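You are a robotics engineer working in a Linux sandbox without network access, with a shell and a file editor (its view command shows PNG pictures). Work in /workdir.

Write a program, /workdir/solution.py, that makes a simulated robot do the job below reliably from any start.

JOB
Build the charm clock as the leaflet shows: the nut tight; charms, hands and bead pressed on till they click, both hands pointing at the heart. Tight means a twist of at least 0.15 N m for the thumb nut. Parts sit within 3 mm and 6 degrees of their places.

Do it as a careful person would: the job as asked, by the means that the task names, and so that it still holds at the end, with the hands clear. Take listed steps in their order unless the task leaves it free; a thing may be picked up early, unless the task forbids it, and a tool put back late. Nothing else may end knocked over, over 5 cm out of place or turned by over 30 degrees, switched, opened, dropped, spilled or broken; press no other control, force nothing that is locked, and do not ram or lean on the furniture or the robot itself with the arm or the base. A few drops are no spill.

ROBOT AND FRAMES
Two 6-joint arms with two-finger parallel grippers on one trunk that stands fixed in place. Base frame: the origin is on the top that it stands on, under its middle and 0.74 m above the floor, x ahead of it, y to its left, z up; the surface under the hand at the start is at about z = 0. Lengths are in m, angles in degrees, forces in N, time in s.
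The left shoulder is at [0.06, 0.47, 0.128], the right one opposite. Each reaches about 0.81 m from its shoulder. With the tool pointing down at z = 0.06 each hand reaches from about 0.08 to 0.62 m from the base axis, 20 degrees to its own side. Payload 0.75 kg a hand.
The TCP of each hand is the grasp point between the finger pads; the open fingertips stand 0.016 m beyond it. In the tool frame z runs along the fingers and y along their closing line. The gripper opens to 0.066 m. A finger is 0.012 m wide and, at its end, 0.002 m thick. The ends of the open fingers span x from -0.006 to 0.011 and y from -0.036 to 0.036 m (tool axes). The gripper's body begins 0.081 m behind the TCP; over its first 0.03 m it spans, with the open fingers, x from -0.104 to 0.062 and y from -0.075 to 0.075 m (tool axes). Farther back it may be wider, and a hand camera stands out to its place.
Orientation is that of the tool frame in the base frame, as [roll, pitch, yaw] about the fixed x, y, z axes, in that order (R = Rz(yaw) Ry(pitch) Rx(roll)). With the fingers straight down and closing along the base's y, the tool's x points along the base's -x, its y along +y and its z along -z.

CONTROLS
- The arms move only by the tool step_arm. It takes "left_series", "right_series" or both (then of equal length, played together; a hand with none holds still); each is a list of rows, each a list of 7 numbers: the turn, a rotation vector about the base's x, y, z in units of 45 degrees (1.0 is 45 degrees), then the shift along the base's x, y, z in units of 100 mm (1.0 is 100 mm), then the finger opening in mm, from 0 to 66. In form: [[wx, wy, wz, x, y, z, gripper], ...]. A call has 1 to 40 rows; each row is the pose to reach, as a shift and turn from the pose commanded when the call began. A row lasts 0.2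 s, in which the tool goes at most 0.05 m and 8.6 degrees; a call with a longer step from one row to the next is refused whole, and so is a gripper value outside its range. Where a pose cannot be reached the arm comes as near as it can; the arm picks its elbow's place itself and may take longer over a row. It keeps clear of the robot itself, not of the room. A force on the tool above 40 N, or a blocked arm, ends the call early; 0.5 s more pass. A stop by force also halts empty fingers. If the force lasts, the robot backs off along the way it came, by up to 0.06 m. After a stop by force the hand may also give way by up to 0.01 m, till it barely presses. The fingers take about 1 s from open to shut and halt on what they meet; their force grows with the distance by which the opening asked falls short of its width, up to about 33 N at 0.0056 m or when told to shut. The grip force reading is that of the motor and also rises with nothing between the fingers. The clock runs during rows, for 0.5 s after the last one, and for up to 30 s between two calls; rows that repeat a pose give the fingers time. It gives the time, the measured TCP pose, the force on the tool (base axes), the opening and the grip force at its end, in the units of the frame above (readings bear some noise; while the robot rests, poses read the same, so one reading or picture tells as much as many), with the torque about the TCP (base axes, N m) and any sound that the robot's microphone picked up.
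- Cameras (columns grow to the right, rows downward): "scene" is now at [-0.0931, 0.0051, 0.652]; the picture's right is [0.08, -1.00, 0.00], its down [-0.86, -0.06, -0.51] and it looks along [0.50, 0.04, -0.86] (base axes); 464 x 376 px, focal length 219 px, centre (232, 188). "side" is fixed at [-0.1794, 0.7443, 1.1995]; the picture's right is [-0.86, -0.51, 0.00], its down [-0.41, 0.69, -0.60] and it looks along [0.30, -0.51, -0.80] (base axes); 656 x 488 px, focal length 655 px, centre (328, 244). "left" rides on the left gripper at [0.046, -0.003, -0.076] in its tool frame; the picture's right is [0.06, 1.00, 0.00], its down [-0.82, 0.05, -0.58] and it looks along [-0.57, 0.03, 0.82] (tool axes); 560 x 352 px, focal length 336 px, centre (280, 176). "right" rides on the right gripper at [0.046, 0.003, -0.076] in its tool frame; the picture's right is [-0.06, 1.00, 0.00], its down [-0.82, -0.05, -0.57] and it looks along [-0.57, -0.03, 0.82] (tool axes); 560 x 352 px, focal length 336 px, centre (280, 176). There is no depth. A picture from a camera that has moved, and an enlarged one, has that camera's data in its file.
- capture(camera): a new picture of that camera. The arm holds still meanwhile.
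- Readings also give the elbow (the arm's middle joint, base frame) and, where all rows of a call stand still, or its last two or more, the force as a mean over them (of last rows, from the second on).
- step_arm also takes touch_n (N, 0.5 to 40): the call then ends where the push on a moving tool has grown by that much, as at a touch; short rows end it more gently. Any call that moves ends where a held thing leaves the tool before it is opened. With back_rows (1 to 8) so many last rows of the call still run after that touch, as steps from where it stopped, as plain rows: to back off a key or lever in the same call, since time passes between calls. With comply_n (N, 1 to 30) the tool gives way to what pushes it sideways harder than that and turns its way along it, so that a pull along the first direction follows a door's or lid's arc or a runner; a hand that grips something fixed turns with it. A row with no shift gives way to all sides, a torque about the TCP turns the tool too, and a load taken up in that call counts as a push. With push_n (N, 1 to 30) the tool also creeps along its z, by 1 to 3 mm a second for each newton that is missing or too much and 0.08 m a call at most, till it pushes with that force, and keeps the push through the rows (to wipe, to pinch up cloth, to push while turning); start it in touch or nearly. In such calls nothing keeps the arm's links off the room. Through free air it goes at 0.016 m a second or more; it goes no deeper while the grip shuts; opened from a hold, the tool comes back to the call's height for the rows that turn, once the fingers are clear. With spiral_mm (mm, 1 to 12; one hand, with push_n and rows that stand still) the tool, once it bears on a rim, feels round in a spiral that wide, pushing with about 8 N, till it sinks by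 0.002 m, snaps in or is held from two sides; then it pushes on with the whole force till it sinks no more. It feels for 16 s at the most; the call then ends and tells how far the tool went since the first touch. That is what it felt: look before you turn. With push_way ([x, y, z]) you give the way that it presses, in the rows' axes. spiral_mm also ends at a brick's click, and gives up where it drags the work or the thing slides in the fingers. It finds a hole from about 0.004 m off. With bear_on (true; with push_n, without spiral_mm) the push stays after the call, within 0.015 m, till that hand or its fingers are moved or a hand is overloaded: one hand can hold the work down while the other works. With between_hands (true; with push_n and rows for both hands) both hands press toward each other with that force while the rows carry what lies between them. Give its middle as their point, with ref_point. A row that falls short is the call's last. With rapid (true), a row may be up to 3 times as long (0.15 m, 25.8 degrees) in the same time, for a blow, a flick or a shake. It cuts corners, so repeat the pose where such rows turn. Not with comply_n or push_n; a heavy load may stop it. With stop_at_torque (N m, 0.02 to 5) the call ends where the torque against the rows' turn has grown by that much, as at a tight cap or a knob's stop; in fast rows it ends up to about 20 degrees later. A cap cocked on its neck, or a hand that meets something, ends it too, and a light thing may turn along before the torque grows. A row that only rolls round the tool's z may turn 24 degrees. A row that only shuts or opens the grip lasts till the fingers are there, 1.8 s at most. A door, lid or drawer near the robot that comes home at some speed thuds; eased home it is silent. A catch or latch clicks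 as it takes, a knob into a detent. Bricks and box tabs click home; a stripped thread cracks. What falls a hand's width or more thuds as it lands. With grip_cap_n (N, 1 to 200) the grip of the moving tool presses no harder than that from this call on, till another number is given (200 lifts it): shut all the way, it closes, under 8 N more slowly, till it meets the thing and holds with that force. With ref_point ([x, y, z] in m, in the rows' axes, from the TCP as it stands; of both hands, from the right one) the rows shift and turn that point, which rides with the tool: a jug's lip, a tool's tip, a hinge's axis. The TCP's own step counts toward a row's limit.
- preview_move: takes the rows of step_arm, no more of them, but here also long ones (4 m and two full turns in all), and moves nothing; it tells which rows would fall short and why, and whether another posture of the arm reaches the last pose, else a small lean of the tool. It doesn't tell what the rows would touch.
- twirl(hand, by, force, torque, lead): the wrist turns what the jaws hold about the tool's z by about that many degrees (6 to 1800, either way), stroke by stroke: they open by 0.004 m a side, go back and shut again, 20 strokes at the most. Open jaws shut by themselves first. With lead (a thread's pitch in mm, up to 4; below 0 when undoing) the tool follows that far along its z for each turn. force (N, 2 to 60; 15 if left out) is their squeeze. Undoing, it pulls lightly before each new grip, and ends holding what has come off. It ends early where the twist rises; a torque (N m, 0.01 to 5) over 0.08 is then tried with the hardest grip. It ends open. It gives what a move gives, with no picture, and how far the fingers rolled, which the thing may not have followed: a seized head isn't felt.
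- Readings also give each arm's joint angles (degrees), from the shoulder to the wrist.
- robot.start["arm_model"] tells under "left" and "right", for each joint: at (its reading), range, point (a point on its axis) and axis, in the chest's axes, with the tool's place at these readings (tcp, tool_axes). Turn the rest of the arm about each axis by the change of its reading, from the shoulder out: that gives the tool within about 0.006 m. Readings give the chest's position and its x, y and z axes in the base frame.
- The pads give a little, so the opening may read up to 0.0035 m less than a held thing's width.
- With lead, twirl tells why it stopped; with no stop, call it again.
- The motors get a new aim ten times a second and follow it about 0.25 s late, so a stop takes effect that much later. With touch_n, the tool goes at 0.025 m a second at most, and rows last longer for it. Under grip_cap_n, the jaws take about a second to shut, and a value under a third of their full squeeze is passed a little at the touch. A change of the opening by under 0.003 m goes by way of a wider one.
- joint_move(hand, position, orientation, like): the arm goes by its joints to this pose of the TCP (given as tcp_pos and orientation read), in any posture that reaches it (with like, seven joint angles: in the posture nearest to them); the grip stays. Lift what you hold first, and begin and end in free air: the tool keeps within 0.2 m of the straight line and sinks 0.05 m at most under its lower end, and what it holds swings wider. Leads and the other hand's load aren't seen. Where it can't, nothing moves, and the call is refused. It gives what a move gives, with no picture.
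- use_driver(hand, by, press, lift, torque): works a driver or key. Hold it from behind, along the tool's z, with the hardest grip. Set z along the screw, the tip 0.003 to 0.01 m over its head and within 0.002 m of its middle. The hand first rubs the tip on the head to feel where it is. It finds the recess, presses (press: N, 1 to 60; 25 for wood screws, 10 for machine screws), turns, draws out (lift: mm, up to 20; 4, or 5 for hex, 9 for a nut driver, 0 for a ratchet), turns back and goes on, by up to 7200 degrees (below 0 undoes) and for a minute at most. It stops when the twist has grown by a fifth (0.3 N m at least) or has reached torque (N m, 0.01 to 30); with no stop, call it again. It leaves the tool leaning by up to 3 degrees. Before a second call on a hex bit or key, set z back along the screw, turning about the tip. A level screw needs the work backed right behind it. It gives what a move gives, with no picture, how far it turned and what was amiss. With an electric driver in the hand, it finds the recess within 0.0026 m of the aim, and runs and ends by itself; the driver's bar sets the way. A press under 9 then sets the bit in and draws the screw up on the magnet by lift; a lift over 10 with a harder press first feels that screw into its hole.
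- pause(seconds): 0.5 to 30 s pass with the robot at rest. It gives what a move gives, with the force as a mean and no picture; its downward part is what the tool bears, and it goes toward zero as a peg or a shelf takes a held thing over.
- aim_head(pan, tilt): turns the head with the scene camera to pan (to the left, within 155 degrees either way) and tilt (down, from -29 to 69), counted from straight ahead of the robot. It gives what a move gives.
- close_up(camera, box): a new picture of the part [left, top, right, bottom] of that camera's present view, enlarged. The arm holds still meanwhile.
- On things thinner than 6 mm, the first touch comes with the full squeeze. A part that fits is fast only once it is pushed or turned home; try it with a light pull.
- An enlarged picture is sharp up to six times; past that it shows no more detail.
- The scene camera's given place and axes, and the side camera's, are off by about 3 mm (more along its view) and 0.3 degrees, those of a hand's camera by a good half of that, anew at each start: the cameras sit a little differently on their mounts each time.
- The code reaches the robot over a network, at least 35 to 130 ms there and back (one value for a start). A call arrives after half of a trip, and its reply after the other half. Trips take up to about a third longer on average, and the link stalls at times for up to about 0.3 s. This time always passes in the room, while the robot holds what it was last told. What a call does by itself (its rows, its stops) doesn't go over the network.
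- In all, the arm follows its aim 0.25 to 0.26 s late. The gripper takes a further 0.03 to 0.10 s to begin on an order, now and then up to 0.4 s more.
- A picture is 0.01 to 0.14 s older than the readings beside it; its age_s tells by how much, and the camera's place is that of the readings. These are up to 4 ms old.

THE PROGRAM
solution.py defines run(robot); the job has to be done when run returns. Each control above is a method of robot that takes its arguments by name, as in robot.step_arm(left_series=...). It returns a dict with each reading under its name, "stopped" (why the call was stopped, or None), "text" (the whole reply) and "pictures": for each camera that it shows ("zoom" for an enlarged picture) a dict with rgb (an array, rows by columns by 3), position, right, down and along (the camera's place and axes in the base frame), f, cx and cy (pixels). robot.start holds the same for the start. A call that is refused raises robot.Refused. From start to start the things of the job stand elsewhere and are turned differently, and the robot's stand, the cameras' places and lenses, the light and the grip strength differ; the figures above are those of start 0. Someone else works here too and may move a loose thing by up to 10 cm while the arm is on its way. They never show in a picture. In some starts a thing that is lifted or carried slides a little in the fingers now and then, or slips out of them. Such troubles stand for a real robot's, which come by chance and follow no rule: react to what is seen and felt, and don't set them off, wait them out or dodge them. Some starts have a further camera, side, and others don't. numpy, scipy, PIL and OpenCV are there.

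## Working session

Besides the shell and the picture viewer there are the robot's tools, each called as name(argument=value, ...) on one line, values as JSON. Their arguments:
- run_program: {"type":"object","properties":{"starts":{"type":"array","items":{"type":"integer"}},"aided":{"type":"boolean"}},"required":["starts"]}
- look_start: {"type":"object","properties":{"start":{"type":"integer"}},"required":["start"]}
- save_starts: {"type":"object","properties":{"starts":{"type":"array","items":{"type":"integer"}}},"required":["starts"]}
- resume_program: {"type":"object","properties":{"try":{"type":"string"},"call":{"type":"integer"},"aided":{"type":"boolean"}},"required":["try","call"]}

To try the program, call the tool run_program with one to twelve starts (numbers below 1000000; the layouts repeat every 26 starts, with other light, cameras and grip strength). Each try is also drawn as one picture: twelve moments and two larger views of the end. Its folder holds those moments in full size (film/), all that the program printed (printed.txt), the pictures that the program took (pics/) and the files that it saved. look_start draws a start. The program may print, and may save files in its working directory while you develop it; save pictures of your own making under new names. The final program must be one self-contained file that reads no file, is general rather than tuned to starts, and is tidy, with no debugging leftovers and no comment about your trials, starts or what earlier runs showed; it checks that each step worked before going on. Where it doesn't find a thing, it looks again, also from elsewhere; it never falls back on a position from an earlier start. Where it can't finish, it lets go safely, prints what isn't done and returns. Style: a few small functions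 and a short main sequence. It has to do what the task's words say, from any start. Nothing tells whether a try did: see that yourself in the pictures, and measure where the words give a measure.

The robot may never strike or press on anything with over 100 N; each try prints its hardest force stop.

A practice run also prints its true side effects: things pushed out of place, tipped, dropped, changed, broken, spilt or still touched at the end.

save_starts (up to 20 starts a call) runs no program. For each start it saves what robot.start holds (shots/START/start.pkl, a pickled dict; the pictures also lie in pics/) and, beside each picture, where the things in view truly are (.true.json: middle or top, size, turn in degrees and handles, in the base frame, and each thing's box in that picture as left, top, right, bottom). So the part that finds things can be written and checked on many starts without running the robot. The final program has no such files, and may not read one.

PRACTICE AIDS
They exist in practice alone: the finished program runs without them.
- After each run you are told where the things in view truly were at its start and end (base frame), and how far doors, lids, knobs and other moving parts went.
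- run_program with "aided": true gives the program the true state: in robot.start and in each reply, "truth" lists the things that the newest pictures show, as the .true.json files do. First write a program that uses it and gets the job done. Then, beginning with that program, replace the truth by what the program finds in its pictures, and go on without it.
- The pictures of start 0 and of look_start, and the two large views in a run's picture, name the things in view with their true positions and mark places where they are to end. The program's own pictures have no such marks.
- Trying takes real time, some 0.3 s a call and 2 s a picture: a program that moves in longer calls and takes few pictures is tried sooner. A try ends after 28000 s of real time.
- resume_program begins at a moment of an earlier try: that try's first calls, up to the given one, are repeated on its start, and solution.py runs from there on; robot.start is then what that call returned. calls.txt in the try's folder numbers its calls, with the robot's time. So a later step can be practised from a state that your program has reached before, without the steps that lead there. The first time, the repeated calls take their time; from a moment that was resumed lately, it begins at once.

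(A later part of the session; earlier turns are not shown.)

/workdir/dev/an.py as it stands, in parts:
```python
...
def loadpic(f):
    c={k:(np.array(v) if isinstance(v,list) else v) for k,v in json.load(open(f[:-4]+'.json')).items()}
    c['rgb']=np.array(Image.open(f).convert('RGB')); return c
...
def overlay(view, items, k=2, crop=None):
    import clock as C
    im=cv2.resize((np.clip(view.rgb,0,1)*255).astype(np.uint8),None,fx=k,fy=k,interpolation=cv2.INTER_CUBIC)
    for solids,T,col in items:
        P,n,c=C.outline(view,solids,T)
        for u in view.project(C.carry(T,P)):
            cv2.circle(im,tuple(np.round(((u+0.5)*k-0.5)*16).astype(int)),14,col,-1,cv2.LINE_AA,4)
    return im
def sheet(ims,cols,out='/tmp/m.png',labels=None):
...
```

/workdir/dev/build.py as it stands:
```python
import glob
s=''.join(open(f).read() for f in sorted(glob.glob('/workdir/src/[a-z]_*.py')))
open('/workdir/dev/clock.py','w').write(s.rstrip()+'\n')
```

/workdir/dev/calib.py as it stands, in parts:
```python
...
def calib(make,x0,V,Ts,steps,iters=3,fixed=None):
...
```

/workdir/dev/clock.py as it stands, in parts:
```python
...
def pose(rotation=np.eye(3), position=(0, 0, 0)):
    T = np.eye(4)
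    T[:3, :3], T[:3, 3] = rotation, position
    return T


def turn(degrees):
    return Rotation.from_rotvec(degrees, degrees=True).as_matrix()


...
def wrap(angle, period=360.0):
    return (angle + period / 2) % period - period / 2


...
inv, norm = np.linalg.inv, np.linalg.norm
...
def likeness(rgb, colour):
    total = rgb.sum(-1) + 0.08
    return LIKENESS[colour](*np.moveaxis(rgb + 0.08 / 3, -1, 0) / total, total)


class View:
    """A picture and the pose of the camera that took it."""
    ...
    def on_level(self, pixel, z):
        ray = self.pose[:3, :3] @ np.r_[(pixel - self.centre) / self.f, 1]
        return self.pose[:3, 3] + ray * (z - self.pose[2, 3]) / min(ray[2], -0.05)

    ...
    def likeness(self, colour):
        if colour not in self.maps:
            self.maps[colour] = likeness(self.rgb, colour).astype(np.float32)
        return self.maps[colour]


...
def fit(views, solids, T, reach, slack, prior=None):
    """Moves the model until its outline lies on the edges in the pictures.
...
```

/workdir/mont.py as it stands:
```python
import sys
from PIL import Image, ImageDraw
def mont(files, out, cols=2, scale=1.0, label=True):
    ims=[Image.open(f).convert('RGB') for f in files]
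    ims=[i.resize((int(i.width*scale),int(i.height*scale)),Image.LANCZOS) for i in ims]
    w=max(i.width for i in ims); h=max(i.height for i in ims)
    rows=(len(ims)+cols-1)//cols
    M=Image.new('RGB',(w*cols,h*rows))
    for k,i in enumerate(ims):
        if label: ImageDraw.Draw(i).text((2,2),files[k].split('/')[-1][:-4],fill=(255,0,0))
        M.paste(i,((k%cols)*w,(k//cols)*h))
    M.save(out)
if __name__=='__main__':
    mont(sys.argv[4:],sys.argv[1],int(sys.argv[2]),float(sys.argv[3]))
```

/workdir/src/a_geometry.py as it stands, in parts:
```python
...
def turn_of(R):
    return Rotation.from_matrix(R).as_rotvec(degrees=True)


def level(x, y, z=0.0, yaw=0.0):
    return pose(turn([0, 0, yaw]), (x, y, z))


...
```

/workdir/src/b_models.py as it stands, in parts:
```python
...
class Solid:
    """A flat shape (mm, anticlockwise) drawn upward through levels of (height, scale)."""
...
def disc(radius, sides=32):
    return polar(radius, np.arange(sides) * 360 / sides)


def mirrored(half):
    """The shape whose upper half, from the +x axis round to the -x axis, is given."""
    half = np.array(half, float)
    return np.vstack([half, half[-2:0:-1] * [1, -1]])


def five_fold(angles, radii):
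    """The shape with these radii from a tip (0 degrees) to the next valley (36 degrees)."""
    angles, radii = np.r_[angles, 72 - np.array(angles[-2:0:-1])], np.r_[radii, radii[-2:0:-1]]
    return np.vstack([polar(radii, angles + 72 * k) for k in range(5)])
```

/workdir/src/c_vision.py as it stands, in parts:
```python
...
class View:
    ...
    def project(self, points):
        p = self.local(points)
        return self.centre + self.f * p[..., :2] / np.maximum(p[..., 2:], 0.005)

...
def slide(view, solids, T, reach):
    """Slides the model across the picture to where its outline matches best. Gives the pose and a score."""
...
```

View /workdir/start0/pics/000_side.png

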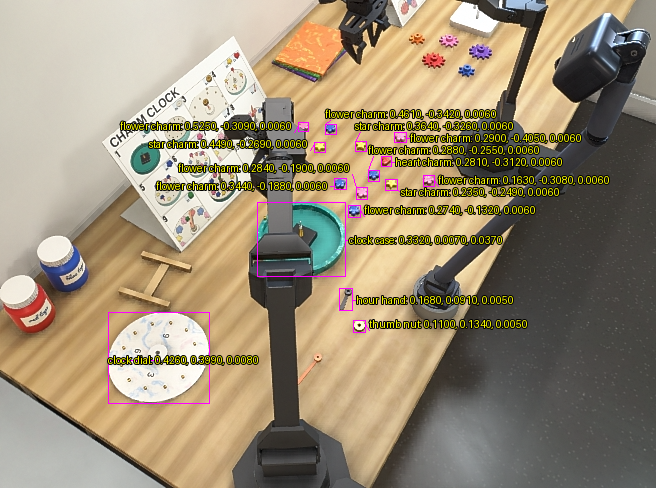

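```bash
cd /workdir && cat dev/e4.py dev/e9.py dev/e10.py; ls runs/009_start0/pics | grep png | tr '\n' ' '; ls runs/015_start0/pics | grep png | tr '\n' ' '; cat runs/015_start0/out.txt | head -80
```

```text
from base import *
def run(robot):
    tofile(); robot=Log(robot)
    R=Arm(robot,'right'); L=Arm(robot,'left')
    R.go([0.3,-0.4,0.2], down(0),say=False)
    L.go([0.426,0.399,0.1], down(90),g=52)
    L.go([0.426,0.399,0.045], down(90),it=2)
    for i in range(3): L.say(robot.pause(seconds=0.5))
    L.cam()
    r=L.rel([0,0,-0.035],step=0.004,touch_n=4); print(r['text'])
    L.say(robot.pause(seconds=0.5))
    L.cam()
    L.rel([0,0,0.002])
    r=L.rel([0,0,0],g=0); L.cam()
    L.rel([0,0,0.09],step=0.01)
    t=truth(robot,'clock dial',cam='left')
    L.go([0.332,0.1,0.13],down(-10))
    t=truth(robot,'clock dial',cam='left')
    y=-10+wrap(-88-t['yaw']); print(y)
    L.go([0.332,0.007,0.12],down(y))
    for z in (0.085,0.08):
        t=truth(robot,'clock dial',cam='left')
        L.rel(np.array([0.332,0.007,z+0.008])-t['centre'],[0,0,np.radians(wrap(-88-t['yaw']))])
    t=truth(robot,'clock dial',cam='left')
    robot.capture(camera='side')
    robot.save()
from base import *
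def run(robot):
    tofile(); robot=Log(robot); robot.pause(seconds=0.5)
    R=Arm(robot,'right'); L=Arm(robot,'left')
    L.rel([0,0,0.1],say=False); L.go([0.25,0.4,0.2],down(-30),say=False)
    for name,p,yaw,hour,tilt,off in [('flower charm',[0.274,-0.132],-31,3,0,0),('star charm',[0.235,-0.249],113,6,20,0.002),('flower charm',[0.284,-0.19],-45,10,25,0.0)]:
        case=robot.capture(camera='side')['truth'][0]; print(case)
        up=case['yaw']+90; a=np.radians(up-30*hour); peg=np.array(case['centre'][:2])+0.075*np.array([np.cos(a),np.sin(a)])
        y=55+wrap(yaw+90-55,36)
        R.go(np.r_[p,0.12],down(y,tilt),say=False)
        pick(R,p,y,tilt,42)
        y2=y+wrap(up-yaw,72)
        tip=down(y2,tilt).apply([0,0,0.012])
        R.go(np.r_[peg,0.10]-tip,down(y2,tilt),say=False)
        R.go(np.r_[peg,0.06]-tip,down(y2,tilt))
        for z in (0.046,0.042,0.040):
            t=truth(robot,name,peg,cam='right')
            R.rel(np.r_[peg+[off,0],z+0.006]-t['centre'])
        print('peg',peg)
        t=truth(robot,name,peg,cam='right')
        for i in range(9):
            r=R.rel([0,0,-0.004])
            if i%3==2: t=truth(robot,name,peg,cam='right')
            if r['right_wrist_force'][2]>22: break
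        R.rel([0,0,0.004*(i+1)-0.012])
        R.rel([0,0,0],g=36)
        R.rel([0,0,0.08])
        t=truth(robot,name,peg,cam='right')
    robot.save()
from base import *
def run(robot):
    tofile(); robot=Log(robot)
    R=Arm(robot,'right'); L=Arm(robot,'left')
    L.go([0.33,0.47,0.28],down(0)); R.go([0.33,-0.47,0.28],down(0))
    for pan,pts in ((35,[(0.42,0.52),(0.42,0.15),(0.13,0.25)]),(-35,[(0.42,-0.15),(0.42,-0.48),(0.13,-0.25)])):
        robot.aim_head(pan=pan,tilt=58)
        c=robot.capture(camera='scene')['pictures']['scene']
        for p in pts: zoom(robot,'scene',c,[*p,0],620/c['f'])
    robot.save()
000_left.png 000_right.png 000_scene.png 000_side.png 003_right.png 004_zoom.png 007_right.png 008_zoom.png 010_right.png 011_zoom.png 014_right.png 015_zoom.png 017_right.png 018_zoom.png 021_right.png 022_zoom.png 024_right.png 025_zoom.png 028_right.png 029_zoom.png 031_right.png 032_zoom.png 035_right.png 036_zoom.png 039_left.png 040_zoom.png 043_left.png 044_zoom.png 046_left.png 047_zoom.png 049_left.png 050_zoom.png 053_left.png 054_zoom.png 056_left.png 057_zoom.png 061_left.png 062_zoom.png 064_left.png 065_zoom.png 081_side.png 088_right.png 090_right.png 095_right.png 097_right.png 099_right.png 101_right.png 105_right.png 110_right.png 114_right.png 119_right.png 120_side.png 127_right.png 129_right.png 133_right.png 136_right.png 138_right.png 140_right.png 144_right.png 148_right.png 154_right.png 155_side.png 162_right.png 164_right.png 168_right.png 170_right.png 172_right.png 175_right.png 179_right.png 183_right.png 187_right.png 192_right.png {'name': 'clock case', 'centre': [0.334, 0.005, 0.037], 'size': [0.2, 0.2, 0.074], 'yaw': -85.0, 'tilt': 0, 'foot_top_z': [0.0, 0.074]}
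6 right t 109.7 [0.2756, -0.1291, 0.0757] [-179.9, 0.3, -120.8] F [0.3, 0.6, 1.1] T [-0.08, 0.07, -0.04] w 0.042 0.0
7 right t 110.7 [0.2759, -0.1309, 0.0427] [179.9, 0.2, -120.7] F [0.6, 1.0, 1.5] T [-0.1, 0.01, 0.03] w 0.042 0.0
8 right t 111.6 [0.274, -0.1337, 0.0318] [179.9, -0.2, -121.1] F [-0.2, -0.2, 1.4] T [-0.1, 0.07, 0.01] w 0.042 0.0
9 right t 113.4 [0.2733, -0.1341, 0.0192] [179.9, -0.2, -121.1] F [0.5, 1.5, 3.6] T [0.14, -0.03, -0.05] w 0.0419 0.1
      stopped in row 6 (right hand): the force on the tool changed by as much as was asked; the commanded pose now lies on the row's line, as far along as the tool got
11 right t 114.7 [0.2725, -0.1335, 0.0194] [179.9, -0.3, -121.1] F [0.6, 1.8, 1.0] T [0.07, -0.01, -0.03] w 0.0203 32.7
13 right t 116.5 [0.2696, -0.1379, 0.1114] [179.9, -1.7, -121.1] F [-0.6, 0.3, -3.0] T [0.04, -0.07, 0.02] w 0.0203 32.6
15 right t 119.4 [0.3443, -0.0659, 0.0786] [-179.8, 0.6, -157.3] F [0.5, 0.1, 1.6] T [-0.09, 0.04, 0.0] w 0.0203 32.7
   truth flower charm [0.357, -0.065, 0.065] -41.0 3
17 right t 120.4 [0.3314, -0.0749, 0.0555] [-179.4, -0.1, -157.6] F [4.4, 4.5, 2.8] T [-0.04, 0.04, -0.01] w 0.0203 32.8
   truth flower charm [0.344, -0.074, 0.042] -41.0 3
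19 right t 121.4 [0.3233, -0.0726, 0.0565] [-179.0, -0.7, -157.2] F [0.3, -1.6, -1.7] T [0.09, -0.06, 0.03] w 0.0203 33.0
   truth flower charm [0.336, -0.071, 0.043] -41.0 3
21 right t 122.4 [0.3265, -0.0701, 0.0628] [-179.5, -0.5, -157.2] F [-1.0, -2.1, -2.1] T [0.04, -0.07, 0.0] w 0.0203 33.0
peg [ 0.3405 -0.0697]
   truth flower charm [0.339, -0.069, 0.049] -41.0 3
23 right t 123.4 [0.3271, -0.0693, 0.0629] [-179.6, -0.3, -157.2] F [-0.6, 0.5, -0.5] T [-0.12, 0.03, 0.02] w 0.0203 33.0
24 right t 124.3 [0.3277, -0.068, 0.0615] [180.0, 0.2, -157.2] F [0.3, 2.0, 1.4] T [-0.12, 0.02, -0.02] w 0.0203 33.0
25 right t 125.2 [0.3276, -0.0681, 0.0587] [180.0, 0.3, -157.2] F [0.2, 1.2, 0.7] T [-0.13, 0.05, 0.01] w 0.0203 32.9
   truth flower charm [0.34, -0.067, 0.045] -41.0 3
27 right t 126.2 [0.327, -0.0691, 0.0551] [179.9, 0.3, -157.2] F [-0.8, -0.6, 0.9] T [-0.14, 0.04, -0.03] w 0.0203 33.1
28 right t 127.2 [0.3273, -0.0686, 0.0541] [179.8, 0.4, -157.2] F [-0.3, -0.9, 3.8] T [-0.1, -0.03, -0.06] w 0.0203 33.3
29 right t 128.1 [0.3285, -0.069, 0.0497] [179.9, 0.4, -157.4] F [-0.2, -0.6, 3.5] T [-0.12, 0.05, 0.01] w 0.0203 33.1
   truth flower charm [0.341, -0.068, 0.036] -41.0 3
31 right t 129.1 [0.3286, -0.0687, 0.0494] [179.8, 0.5, -157.4] F [-0.6, -3.3, 11.7] T [-0.11, 0.1, 0.0] w 0.0203 33.4
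32 right t 130.0 [0.3287, -0.0686, 0.0492] [179.8, 0.5, -157.4] F [-4.6, -7.3, 17.2] T [-0.14, 0.21, -0.02] w 0.0203 33.2
33 right t 131.0 [0.3287, -0.0686, 0.0491] [179.7, 0.6, -157.3] F [-6.1, -9.5, 22.9] T [-0.2, 0.31, 0.05] w 0.0203 32.8
   truth flower charm [0.341, -0.067, 0.036] -41.0 3
35 right t 132.0 [0.3278, -0.0701, 0.0538] [-179.7, -0.2, -157.5] F [-1.5, -3.0, -0.6] T [0.08, -0.08, 0.06] w 0.0203 32.9
36 right t 133.1 [0.3277, -0.0697, 0.0543] [-179.7, -0.2, -157.6] F [-0.4, -1.0, -0.5] T [-0.01, 0.03, 0.05] w 0.0364 0.2
37 right t 134.2 [0.3277, -0.0696, 0.1217] [-179.1, -1.1, -157.6] F [-0.1, -0.4, -2.3] T [0.1, 0.01, 0.01] w 0.0364 0.0
   truth flower charm [0.34, -0.069, 0.036] -39.0 0
{'name': 'clock case', 'centre': [0.334, 0.005, 0.037], 'size': [0.2, 0.2, 0.074], 'yaw': -85.0, 'tilt': 0, 'foot_top_z': [0.0, 0.074]}
41 right t 137.4 [0.2311, -0.2552, 0.0732] [179.8, 20.9, -121.1] F [-0.5, 0.8, 1.8] T [-0.04, 0.08, -0.04] w 0.0423 0.1
42 right t 138.4 [0.2338, -0.254, 0.0426] [-179.9, 19.9, -120.9] F [-0.7, 0.1, 1.2] T [-0.06, 0.09, 0.0] w 0.0423 0.1
43 right t 139.3 [0.2343, -0.2521, 0.0325] [-179.7, 19.9, -120.8] F [0.1, -0.4, 1.2] T [-0.07, 0.07, 0.02] w 0.0423 0.1
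44 right t 141.0 [0.234, -0.2521, 0.0214] [-179.9, 19.9, -121.3] F [1.2, -0.8, 1.7] T [0.14, -0.05, -0.06] w 0.0422 0.0
      stopped in row 6 (right hand): the force on the tool changed by as much as was asked; the commanded pose now lies on the row's line, as far along as the tool got
46 right t 142.4 [0.2332, -0.2523, 0.0215] [-179.9, 19.9, -121.1] F [2.7, 1.5, 1.4] T [-0.09, 0.06, -0.01] w 0.0255 33.7
48 right t 144.2 [0.2318, -0.2547, 0.1164] [-180.0, 19.1, -121.1] F [0.9, -0.5, -2.1] T [0.12, -0.06, -0.05] w 0.0255 33.2
50 right t 147.7 [0.2547, -0.0003, 0.0763] [179.7, 20.6, -157.1] F [0.9, 1.5, 1.7] T [-0.1, 0.0, -0.03] w 0.0255 33.3
   truth star charm [0.263, 0.003, 0.061] 76.0 3
52 right t 148.7 [0.2531, -0.007, 0.0633] [-179.9, 20.3, -157.0] F [1.2, 1.7, 1.1] T [-0.04, 0.07, -0.06] w 0.0255 33.5
   truth star charm [0.261, -0.004, 0.048] 76.0 3
54 right t 149.7 [0.2531, -0.007, 0.0633] [-179.9, 20.3, -157.0] F [-0.9, -3.3, -0.2] T [0.04, 0.02, -0.03] w 0.0255 32.7
   truth star charm [0.261, -0.004, 0.048] 76.0 3
56 right t 150.7 [0.2537, -0.0054, 0.0625] [-179.9, 20.4, -157.0] F [-0.4, -3.5, -0.4] T [0.03, 0.01, 0.05] w 0.0254 32.9
peg [ 0.2593 -0.0015]
   truth star charm [0.261, -0.002, 0.047] 76.0 3
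58 right t 151.7 [0.254, -0.0044, 0.0595] [-179.9, 20.4, -157.1] F [-0.6, -1.8, 1.2] T [-0.08, 0.07, -0.05] w 0.0254 32.9
59 right t 152.6 [0.2545, -0.0031, 0.0571] [179.8, 20.6, -157.3] F [-0.2, -1.4, 2.4] T [-0.09, 0.05, -0.02] w 0.0254 32.4
60 right t 153.6 [0.2534, -0.0014, 0.0534] [179.7, 20.6, -157.1] F [0.8, -0.4, 1.8] T [-0.09, 0.05, -0.04] w 0.0254 33.0
   truth star charm [0.261, 0.002, 0.038] 76.0 3
62 right t 154.6 [0.2535, -0.0013, 0.0512] [179.5, 20.6, -157.6] F [-1.5, -2.8, 6.0] T [-0.02, 0.15, -0.1] w 0.0255 33.2
      heard: snap
63 right t 155.5 [0.2536, -0.0008, 0.0511] [179.3, 20.9, -157.9] F [-3.8, -5.2, 14.3] T [-0.14, 0.18, -0.14] w 0.0255 32.0
64 right t 156.4 [0.2533, -0.0007, 0.0509] [179.2, 21.1, -158.0] F [-5.0, -8.8, 18.3] T [-0.18, 0.19, -0.23] w 0.0255 33.3
   truth star charm [0.261, 0.003, 0.036] 76.0 2
66 right t 157.4 [0.2533, -0.0006, 0.0508] [179.0, 21.4, -158.1] F [-6.2, -12.4, 23.6] T [-0.27, 0.13, -0.25] w 0.0255 33.4
67 right t 158.3 [0.2534, -0.0026, 0.0513] [179.5, 20.8, -157.7] F [-1.5, -2.0, 1.9] T [0.17, 0.11, -0.02] w 0.0254 33.3
68 right t 159.5 [0.2554, -0.0035, 0.0516] [179.7, 20.5, -157.3] F [-1.1, -2.6, 1.5] T [0.1, -0.01, 0.01] w 0.0361 0.1
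69 right t 160.6 [0.2559, -0.0034, 0.1156] [-178.9, 19.3, -156.6] F [1.0, 0.6, -1.3] T [0.1, -0.07, 0.03] w 0.0362 0.0
   truth star charm [0.261, 0.002, 0.036] 76.0 0
{'name': 'clock case', 'centre': [0.334, 0.005, 0.037], 'size': [0.2, 0.2, 0.074], 'yaw': -85.0, 'tilt': 0, 'foot_top_z': [0.0, 0.074]}
73 right t 163.6 [0.2811, -0.1942, 0.077] [179.6, 26.0, -135.5] F [0.9, 0.5, 1.9] T [-0.03, 0.07, -0.04] w 0.0423 0.0
74 right t 164.6 [0.2779, -0.1936, 0.0411] [179.8, 24.9, -135.0] F [0.0, 1.1, 1.9] T [-0.09, 0.09, -0.04] w 0.0423 0.0
75 right t 165.5 [0.2798, -0.1926, 0.0293] [-179.8, 24.7, -134.6] F [0.2, -0.4, 1.2] T [-0.1, 0.06, -0.05] w 0.0423 0.1
76 right t 167.0 [0.2805, -0.1912, 0.022] [-179.8, 24.9, -134.6] F [1.0, -0.1, 1.5] T [0.13, 0.01, 0.05] w 0.0418 0.1
      stopped in row 5 (right hand): the force on the tool changed by as much as was asked; the commanded pose now lies on the row's line, as far along as the tool got
78 right t 168.3 [0.2803, -0.1913, 0.0219] [-179.8, 24.8, -134.6] F [0.5, 2.1, -1.1] T [0.05, -0.03, 0.03] w 0.0266 33.0
80 right t 170.1 [0.2792, -0.1945, 0.1119] [-179.5, 23.7, -134.5] F [-0.1, 1.3, -2.3] T [0.03, -0.06, -0.01] w 0.0266 33.1
82 right t 173.4 [0.3578, 0.0732, 0.0735] [180.0, 25.1, -157.3] F [1.4, 2.9, 1.0] T [-0.07, 0.06, -0.04] w 0.0266 32.5
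   truth flower charm [0.364, 0.073, 0.058] -65.0 2
84 right t 174.4 [0.358, 0.0746, 0.0706] [179.8, 25.2, -157.1] F [-0.3, -0.4, 1.2] T [-0.08, 0.08, -0.04] w 0.0266 33.0
   truth flower charm [0.364, 0.075, 0.055] -65.0 2
86 right t 175.4 [0.3589, 0.0737, 0.0641] [179.8, 25.3, -157.0] F [1.2, 1.4, 1.3] T [-0.07, 0.1, -0.06] w 0.0266 32.6
   truth flower charm [0.365, 0.074, 0.048] -65.0 2
88 right t 176.5 [0.3592, 0.0714, 0.0584] [-179.9, 25.0, -156.9] F [1.3, 1.6, 1.1] T [-0.04, 0.09, -0.04] w 0.0266 32.7
peg [0.3657 0.073 ]
```

```bash
cd /workdir && python3 mont.py /tmp/m.png 3 1 runs/009_start0/pics/{004,008,011,015,018,022,025,029,032,036}_zoom.png && python3 mont.py /tmp/m2.png 3 1 runs/009_start0/pics/{040,044,047,050,054,057,062,065}_zoom.png
```

```text
(no output)
```

View /tmp/m.png

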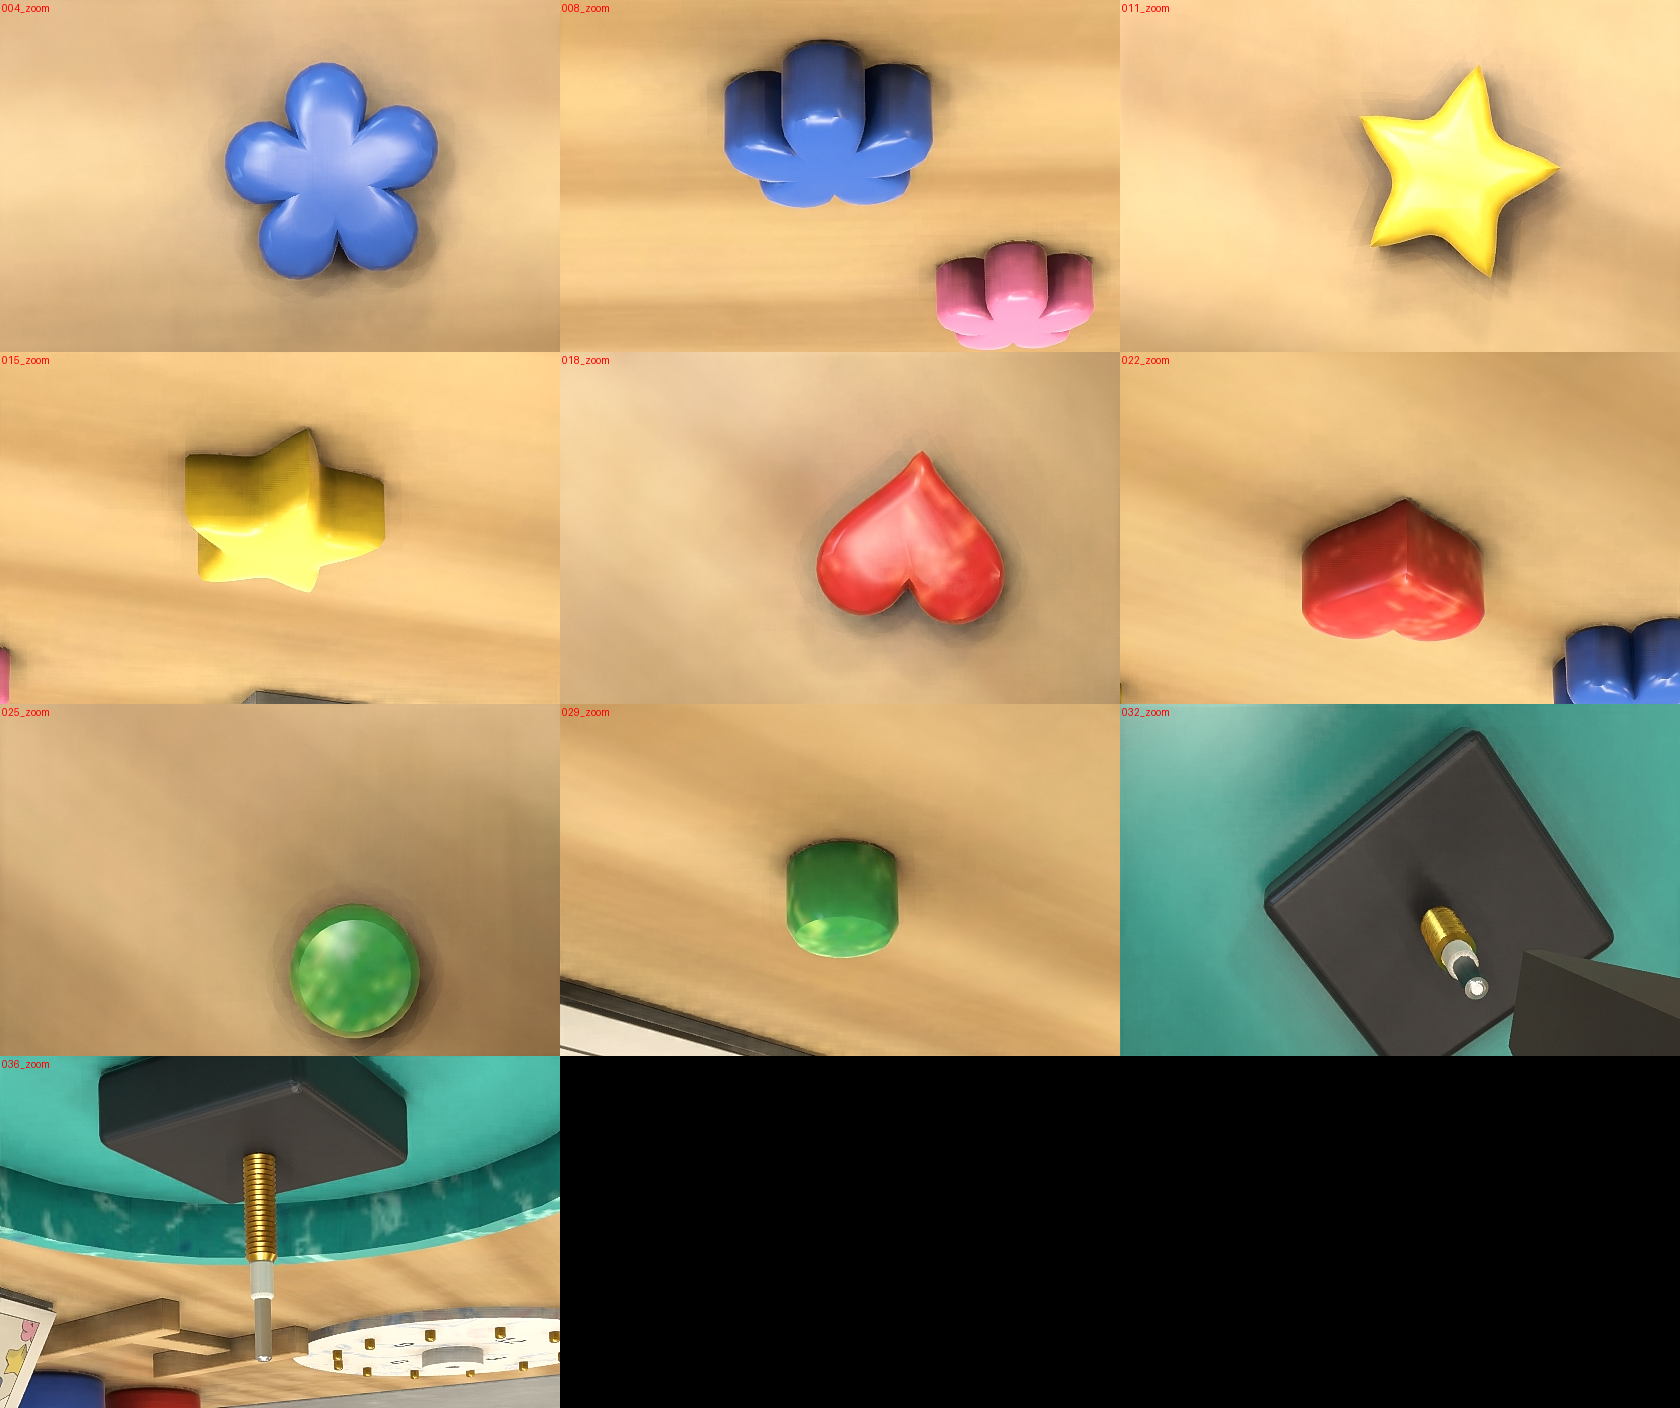

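View /tmp/m2.png

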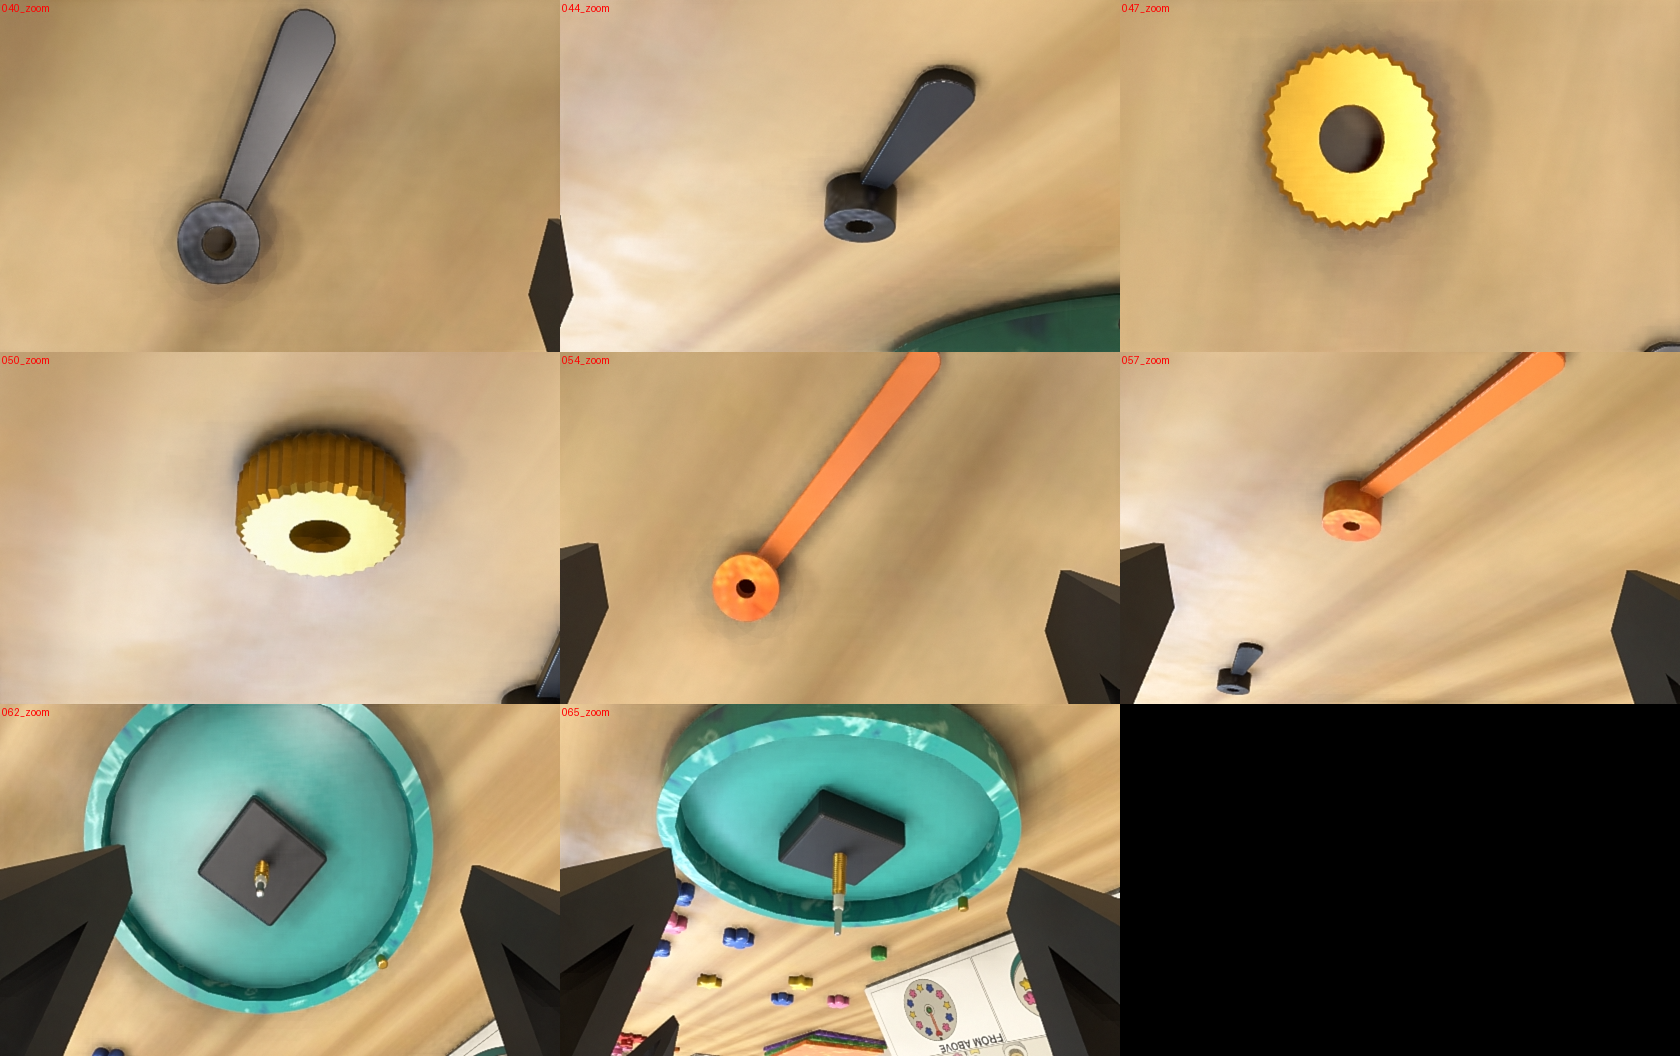

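```bash
cd /workdir && python3 dev/build.py && cat > /tmp/c1.py <<'E'
import sys; sys.path.insert(0,'/workdir/dev')
from an import *
from clock import *
import pickle,glob,json
t=json.load(open('/workdir/shots/0/pics/000_side.true.json')) if os.path.exists('/workdir/shots/0/pics/000_side.true.json') else None
print(glob.glob('/workdir/shots/0/*'),glob.glob('/workdir/shots/0/pics/*'))
D='/workdir/runs/009_start0/pics/'
for f,col,z,thr in [('004','blue',0.009,0.0),('011','yellow',0.009,0.6),('018','red',0.009,0.8),('025','green',0.01,0.0),('047','brass',0.008,1.35)]:
    v=View(loadpic(D+f+'_zoom.png'))
    m=(v.likeness(col)>thr).astype(np.uint8)
    cs,_=cv2.findContours(m,cv2.RETR_EXTERNAL,cv2.CHAIN_APPROX_NONE); c=max(cs,key=cv2.contourArea)[:,0].astype(float)
    P=np.array([v.on_level(u,z) for u in c])[:,:2]*1000
    M=cv2.moments(P.astype(np.float32)); ctr=np.array([M['m10'],M['m01']])/M['m00']
    Q=P-ctr; r=norm(Q,axis=1); a=np.degrees(np.arctan2(Q[:,1],Q[:,0]))
    print(col,ctr,r.max(),r.min(),'cam',v.pose[:3,3], v.pose[:3,2])
    if col in('blue','yellow'):
        ph=np.degrees(np.angle(np.sum(r*np.exp(5j*np.radians(a)))))/5
        b=np.abs(wrap(a-ph,72)); print(ph,[(k,round(np.mean(r[np.abs(b-k)<1]),2)) for k in (0,3,6,9,12,15,18,21,24,27,30,33,36)])
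    if col=='red':
        best=[]
        for y in np.arange(0,360,0.5):
            q=Q@turn([0,0,y])[:2,:2]; qq=q*[1,-1]
            best.append((np.mean(np.min(norm(q[::3,None]-qq[None],axis=2),1)),y))
        y=min(best)[1]; q=Q@turn([0,0,y])[:2,:2]
        if q[:,0].max()>-q[:,0].min(): q=-q
        print(y,q.min(0),q.max(0)); h=q[q[:,1]>=0]; h=h[np.argsort(np.arctan2(h[:,1],h[:,0]))]; print(h[::12].round(1).tolist())
E
python3 /tmp/c1.py; python3 - <<'E'
import json,glob
seen={}
for f in glob.glob('/workdir/shots/*/**/*.true.json',recursive=True):
    d=json.load(open(f))
    for t in (d if isinstance(d,list) else d.get('things',d)):
        seen.setdefault(t['name'],t)
for k,v in seen.items(): print(v)
E
```

```text
['/workdir/shots/0/start.pkl', '/workdir/shots/0/pics'] ['/workdir/shots/0/pics/000_scene.png', '/workdir/shots/0/pics/000_left.json', '/workdir/shots/0/pics/000_left.png', '/workdir/shots/0/pics/000_side.true.json', '/workdir/shots/0/pics/000_scene.json', '/workdir/shots/0/pics/000_scene.true.json', '/workdir/shots/0/pics/000_right.true.json', '/workdir/shots/0/pics/000_right.png', '/workdir/shots/0/pics/000_left.true.json', '/workdir/shots/0/pics/000_side.json', '/workdir/shots/0/pics/000_right.json', '/workdir/shots/0/pics/000_side.png']
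blue [ 461.3797 -335.0971] 14.688830098753757 8.598996308544887 cam [ 0.4595 -0.3409  0.1718] [ 0.2597 -0.0333 -0.9651]
34.42590481314378 [(0, np.float64(14.53)), (3, np.float64(14.5)), (6, np.float64(14.37)), (9, np.float64(14.19)), (12, np.float64(13.91)), (15, np.float64(13.56)), (18, np.float64(13.21)), (21, np.float64(12.63)), (24, np.float64(12.1)), (27, np.float64(11.06)), (30, np.float64(10.56)), (33, np.float64(10.1)), (36, np.float64(10.25))]
yellow [ 446.7472 -262.3268] 14.434083465467124 8.007480767939757 cam [ 0.448  -0.2659  0.1742] [ 0.2593  0.0623 -0.9638]
-32.95573079958475 [(0, np.float64(14.3)), (3, np.float64(13.54)), (6, np.float64(12.64)), (9, np.float64(11.74)), (12, np.float64(10.94)), (15, np.float64(10.22)), (18, np.float64(9.62)), (21, np.float64(9.09)), (24, np.float64(8.68)), (27, np.float64(8.4)), (30, np.float64(8.2)), (33, np.float64(8.1)), (36, np.float64(8.09))]
red [ 277.5256 -302.1621] 13.650052196527612 4.986441586417998 cam [ 0.2802 -0.3092  0.1776] [ 0.221   0.1516 -0.9634]
31.5 [-13.3457 -13.1199] [ 9.0839 13.093 ]
[[5.1, 0.1], [6.7, 1.6], [8.1, 3.1], [8.9, 4.9], [9.0, 6.6], [8.9, 8.3], [8.2, 9.9], [6.9, 11.4], [5.2, 12.5], [3.5, 13.0], [1.9, 13.1], [0.3, 12.6], [-1.3, 11.8], [-2.8, 10.8], [-4.3, 9.5], [-5.7, 7.9], [-7.1, 6.3], [-8.6, 4.6], [-10.0, 3.0], [-11.4, 1.8], [-12.9, 0.5]]
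green [ 475.5056 -129.7701] 8.976209520429327 8.378922340075572 cam [ 0.457  -0.1557  0.1644] [ 0.2512  0.1667 -0.9535]
brass [102.0838 137.3706] 12.181401682706028 11.56891295588831 cam [0.1093 0.1333 0.1765] [ 0.079  -0.2537 -0.9641]
{'name': 'clock case', 'centre': [0.205, -0.023, 0.037], 'size': [0.2, 0.2, 0.074], 'yaw': -88.0, 'tilt': 0, 'foot_top_z': [0.0, 0.074], 'box': [243, 190, 375, 307]}
{'name': 'clock dial', 'centre': [0.343, 0.289, 0.02], 'size': [0.2, 0.2, 0.016], 'yaw': 6.0, 'tilt': 7, 'foot_top_z': [-0.002, 0.041], 'box': [173, 64, 285, 141]}
{'name': 'thumb nut', 'centre': [0.111, 0.172, 0.005], 'size': [0.024, 0.024, 0.009], 'yaw': -151.0, 'tilt': 0, 'foot_top_z': [0.0, 0.009], 'box': [170, 212, 186, 227]}
{'name': 'flower charm', 'centre': [0.178, -0.199, 0.006], 'size': [0.028, 0.028, 0.012], 'yaw': -17.0, 'tilt': 0, 'foot_top_z': [0.0, 0.012], 'box': [378, 318, 398, 339]}
{'name': 'star charm', 'centre': [0.18, -0.258, 0.006], 'size': [0.027, 0.028, 0.012], 'yaw': -157.0, 'tilt': 0, 'foot_top_z': [0.0, 0.012], 'box': [413, 340, 433, 361]}
{'name': 'heart charm', 'centre': [0.172, -0.396, 0.006], 'size': [0.026, 0.023, 0.012], 'yaw': 118.0, 'tilt': 0, 'foot_top_z': [0.0, 0.012], 'box': [494, 410, 515, 429]}
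{'name': 'hour hand', 'centre': [0.17, 0.193, 0.005], 'size': [0.016, 0.054, 0.009], 'yaw': -8.0, 'tilt': 0, 'foot_top_z': [0.0, 0.009], 'box': [185, 181, 208, 203]}
{'name': 'minute hand', 'centre': [0.317, 0.228, 0.004], 'size': [0.016, 0.078, 0.009], 'yaw': -10.0, 'tilt': 0, 'foot_top_z': [0.0, 0.009], 'box': [396, 160, 421, 180]}
{'name': 'centre bead', 'centre': [0.345, -0.17, 0.006], 'size': [0.016, 0.016, 0.012], 'yaw': -119.0, 'tilt': 0, 'foot_top_z': [0.0, 0.012], 'box': [336, 181, 343, 189]}
```

```bash
cd /workdir && cat > /tmp/c2.py <<'E'
import sys; sys.path.insert(0,'/workdir/dev')
from calib import *
D='/workdir/runs/009_start0/pics/'
def views(fs): return [View(loadpic(D+f+'_zoom.png')) for f in fs]
def flower(r0,r1,r2,r3,r4,h1,s1,h2,s2):
    return [Solid('blue',five_fold([0,10,20,30,36],[r0,r1,r2,r3,r4]),[(0,1),(h1,1),(h2,s1),(12,s2)],convex=False,spacing=0.7)]
def star(r0,r1,r2,r3,h1,s1,h2,s2):
    return [Solid('yellow',five_fold([0,12,24,36],[r0,r1,r2,r3]),[(0,1),(h1,1),(h2,s1),(12,s2)],convex=False,spacing=0.7)]
def heart(a,b,c,d,e,f,g,h,i,h1,s1,h2,s2):
    half=np.array([[a,0],[b,3.2],[c,6.6],[d,9.9],[5.2,e],[1.9,f],[-2.8,g],[-7.1,h],[-11.3,i],[-13.4,0]])
    return [Solid('red',mirrored(half),[(0,1),(h1,1),(h2,s1),(12,s2)],convex=False,spacing=0.7)]
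def bead(r,h1,s): return [Solid('green',disc(r),[(0,1),(h1,1),(12,s)])]
def nut(r,h1,s): return [Solid('brass',disc(r),[(0,1),(h1,1),(9,s)])]
ims=[]
for make,x0,steps,fs,p,yaw in [(flower,[14.7,14.2,13,10.5,8.3,9,.96,11,.8],[.01]+[1]*4+[2,.05,.3,.1],['004','008'],(.461,-.342),-176),
   (star,[14.8,11.2,8.9,8.2,9,.96,11,.8],[.01]+[1]*3+[2,.05,.3,.1],['011','015'],(.449,-.269),-176),
   (heart,[5.1,8.1,9.1,8.2,12.5,13.1,10.8,6.3,1.8,9,.96,11,.8],[1,1,1,1,1,.01,1,1,1,2,.05,.3,.1],['018','022'],(.281,-.312),33),
   (bead,[8,10,.85],[.01,2,.1],['025','029'],(.473,-.144),0),(nut,[11.8,8,.95],[.01,2,.1],['047','050'],(.11,.134),0)]:
    V=views(fs); S=make(*x0); Ts=[]
    for v in V:
        T,sc=slide(v,S,level(*p,0,yaw),0.02); T,sh=fit([v],S,T,0.003,[.02,.02,.02,3,3,10]); Ts.append(T); print(sc,sh,T[:3,3],turn_of(T[:3,:3]))
    x=calib(make,x0,V,Ts,np.array(steps,float)/3,iters=3)
    for v,T in zip(V,Ts):
        im=overlay(v,[(make(*x),T,(255,0,255) if make is not heart else (0,0,255))]); u=(v.project(T[:3,3]+[0,0,.006])*2).astype(int)
        im=cv2.getRectSubPix(im,(480,480),tuple(u.astype(float))); ims.append(cv2.resize(im,(360,360),interpolation=cv2.INTER_AREA))
sheet(ims,4)
E
python3 /tmp/c2.py
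```

```text
0.9053963422775269 0.9781420765027322 [ 0.4616 -0.3352  0.0022] [   2.4569    0.1967 -176.9938]
0.9917121529579163 0.9112426035502958 [ 0.4575 -0.343  -0.0049] [  -5.2833    2.9789 -177.2698]
[14.7  14.29 13.09 10.77  8.22  8.91  0.96 10.23  0.68] 0.28389728533193287
[14.7  14.33 13.12 10.85  8.17  8.82  0.95 10.1   0.65] 0.2797493338130578
[14.7  14.35 13.13 10.88  8.1   8.82  0.95 10.07  0.65] 0.2903848931102151
0.8631470799446106 1.0 [ 0.4468 -0.2622 -0.0016] [   0.1637    0.6267 -176.815 ]
0.8711270689964294 0.782312925170068 [ 0.4552 -0.267  -0.0052] [  -3.0365    4.3334 -175.3926]
[14.8  11.13  8.74  8.03  9.05  0.95 10.97  0.78] 0.26491786199016537
[14.8  11.11  8.7   8.01  8.96  0.95 10.47  0.67] 0.21315627295594383
[14.8  11.11  8.69  8.01  8.67  0.95 10.17  0.6 ] 0.21743213121390312
0.9371971487998962 1.0 [ 0.2776 -0.3021  0.002 ] [ 0.8283 -0.1825 31.7998]
0.945696234703064 0.8129496402877698 [ 0.2895 -0.3062  0.0028] [ 1.1661  1.8693 32.9505]
[ 4.93  8.15  9.08  8.14 12.46 13.1  10.75  6.    1.61  9.14  0.99 10.91  0.8 ] 0.35013285736516153
[ 4.74  8.1   9.07  8.16 12.51 13.1  10.78  5.96  1.6  11.63  0.99 10.95  0.82] 0.32404754684299786
[ 4.8   8.14  9.03  8.06 12.47 13.1  10.77  6.01  1.7  11.52  0.99 11.04  0.83] 0.3653670197901415
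0.9948585033416748 1.0 [ 0.4747 -0.1306  0.0111] [ 4.2764 -1.3453 -3.9767]
0.9981669187545776 0.9459459459459459 [ 0.4763 -0.1417  0.001 ] [-2.2272  3.3706  2.0483]
[8.   9.62 0.82] 0.25526661489346686
[8.   9.44 0.8 ] 0.23566628324858505
[8.   9.32 0.79] 0.22569026112793342
0.9227190017700195 1.0 [0.1022 0.1373 0.0028] [0.0464 0.1551 1.2301]
0.7158477306365967 0.8658536585365854 [0.114  0.1407 0.0001] [3.502  1.2461 0.0862]
[11.8   7.79  0.92] 0.5608688557175805
[11.8   7.48  0.88] 0.5714485540868769
[11.8   7.25  0.85] 0.6174876905986256
```

View /tmp/m.png

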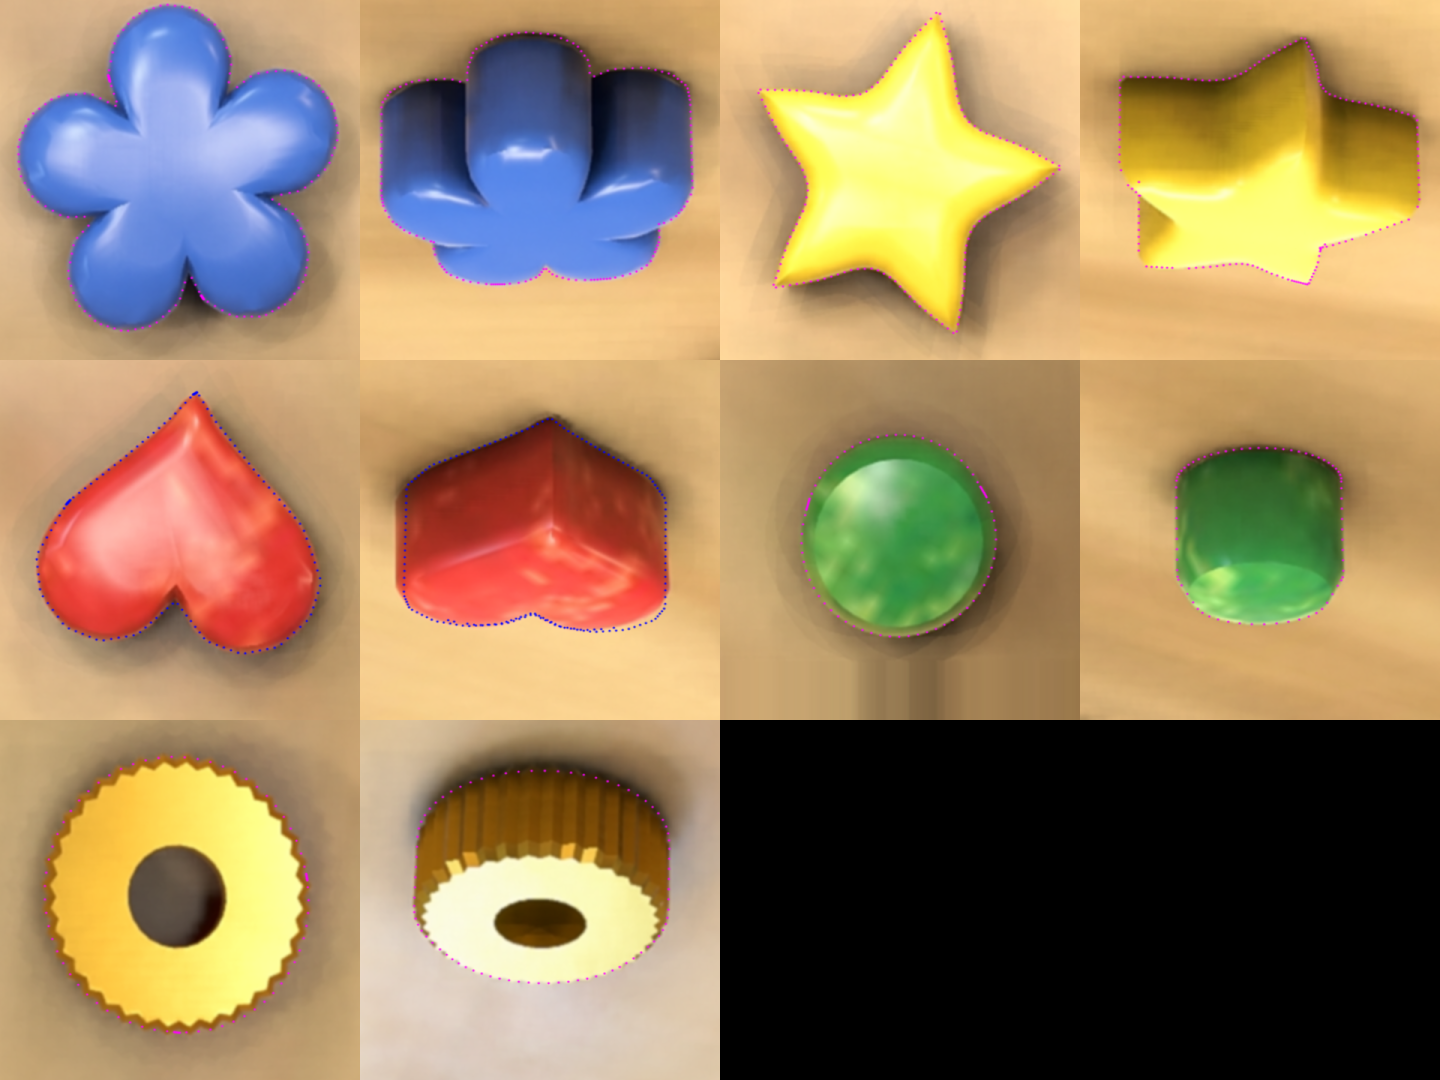

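```bash
cd /workdir && python3 mont.py /tmp/m.png 2 1.5 runs/015_start0/pics/{088,090,097,127,129,138}_right.png
```

```text
(no output)
```

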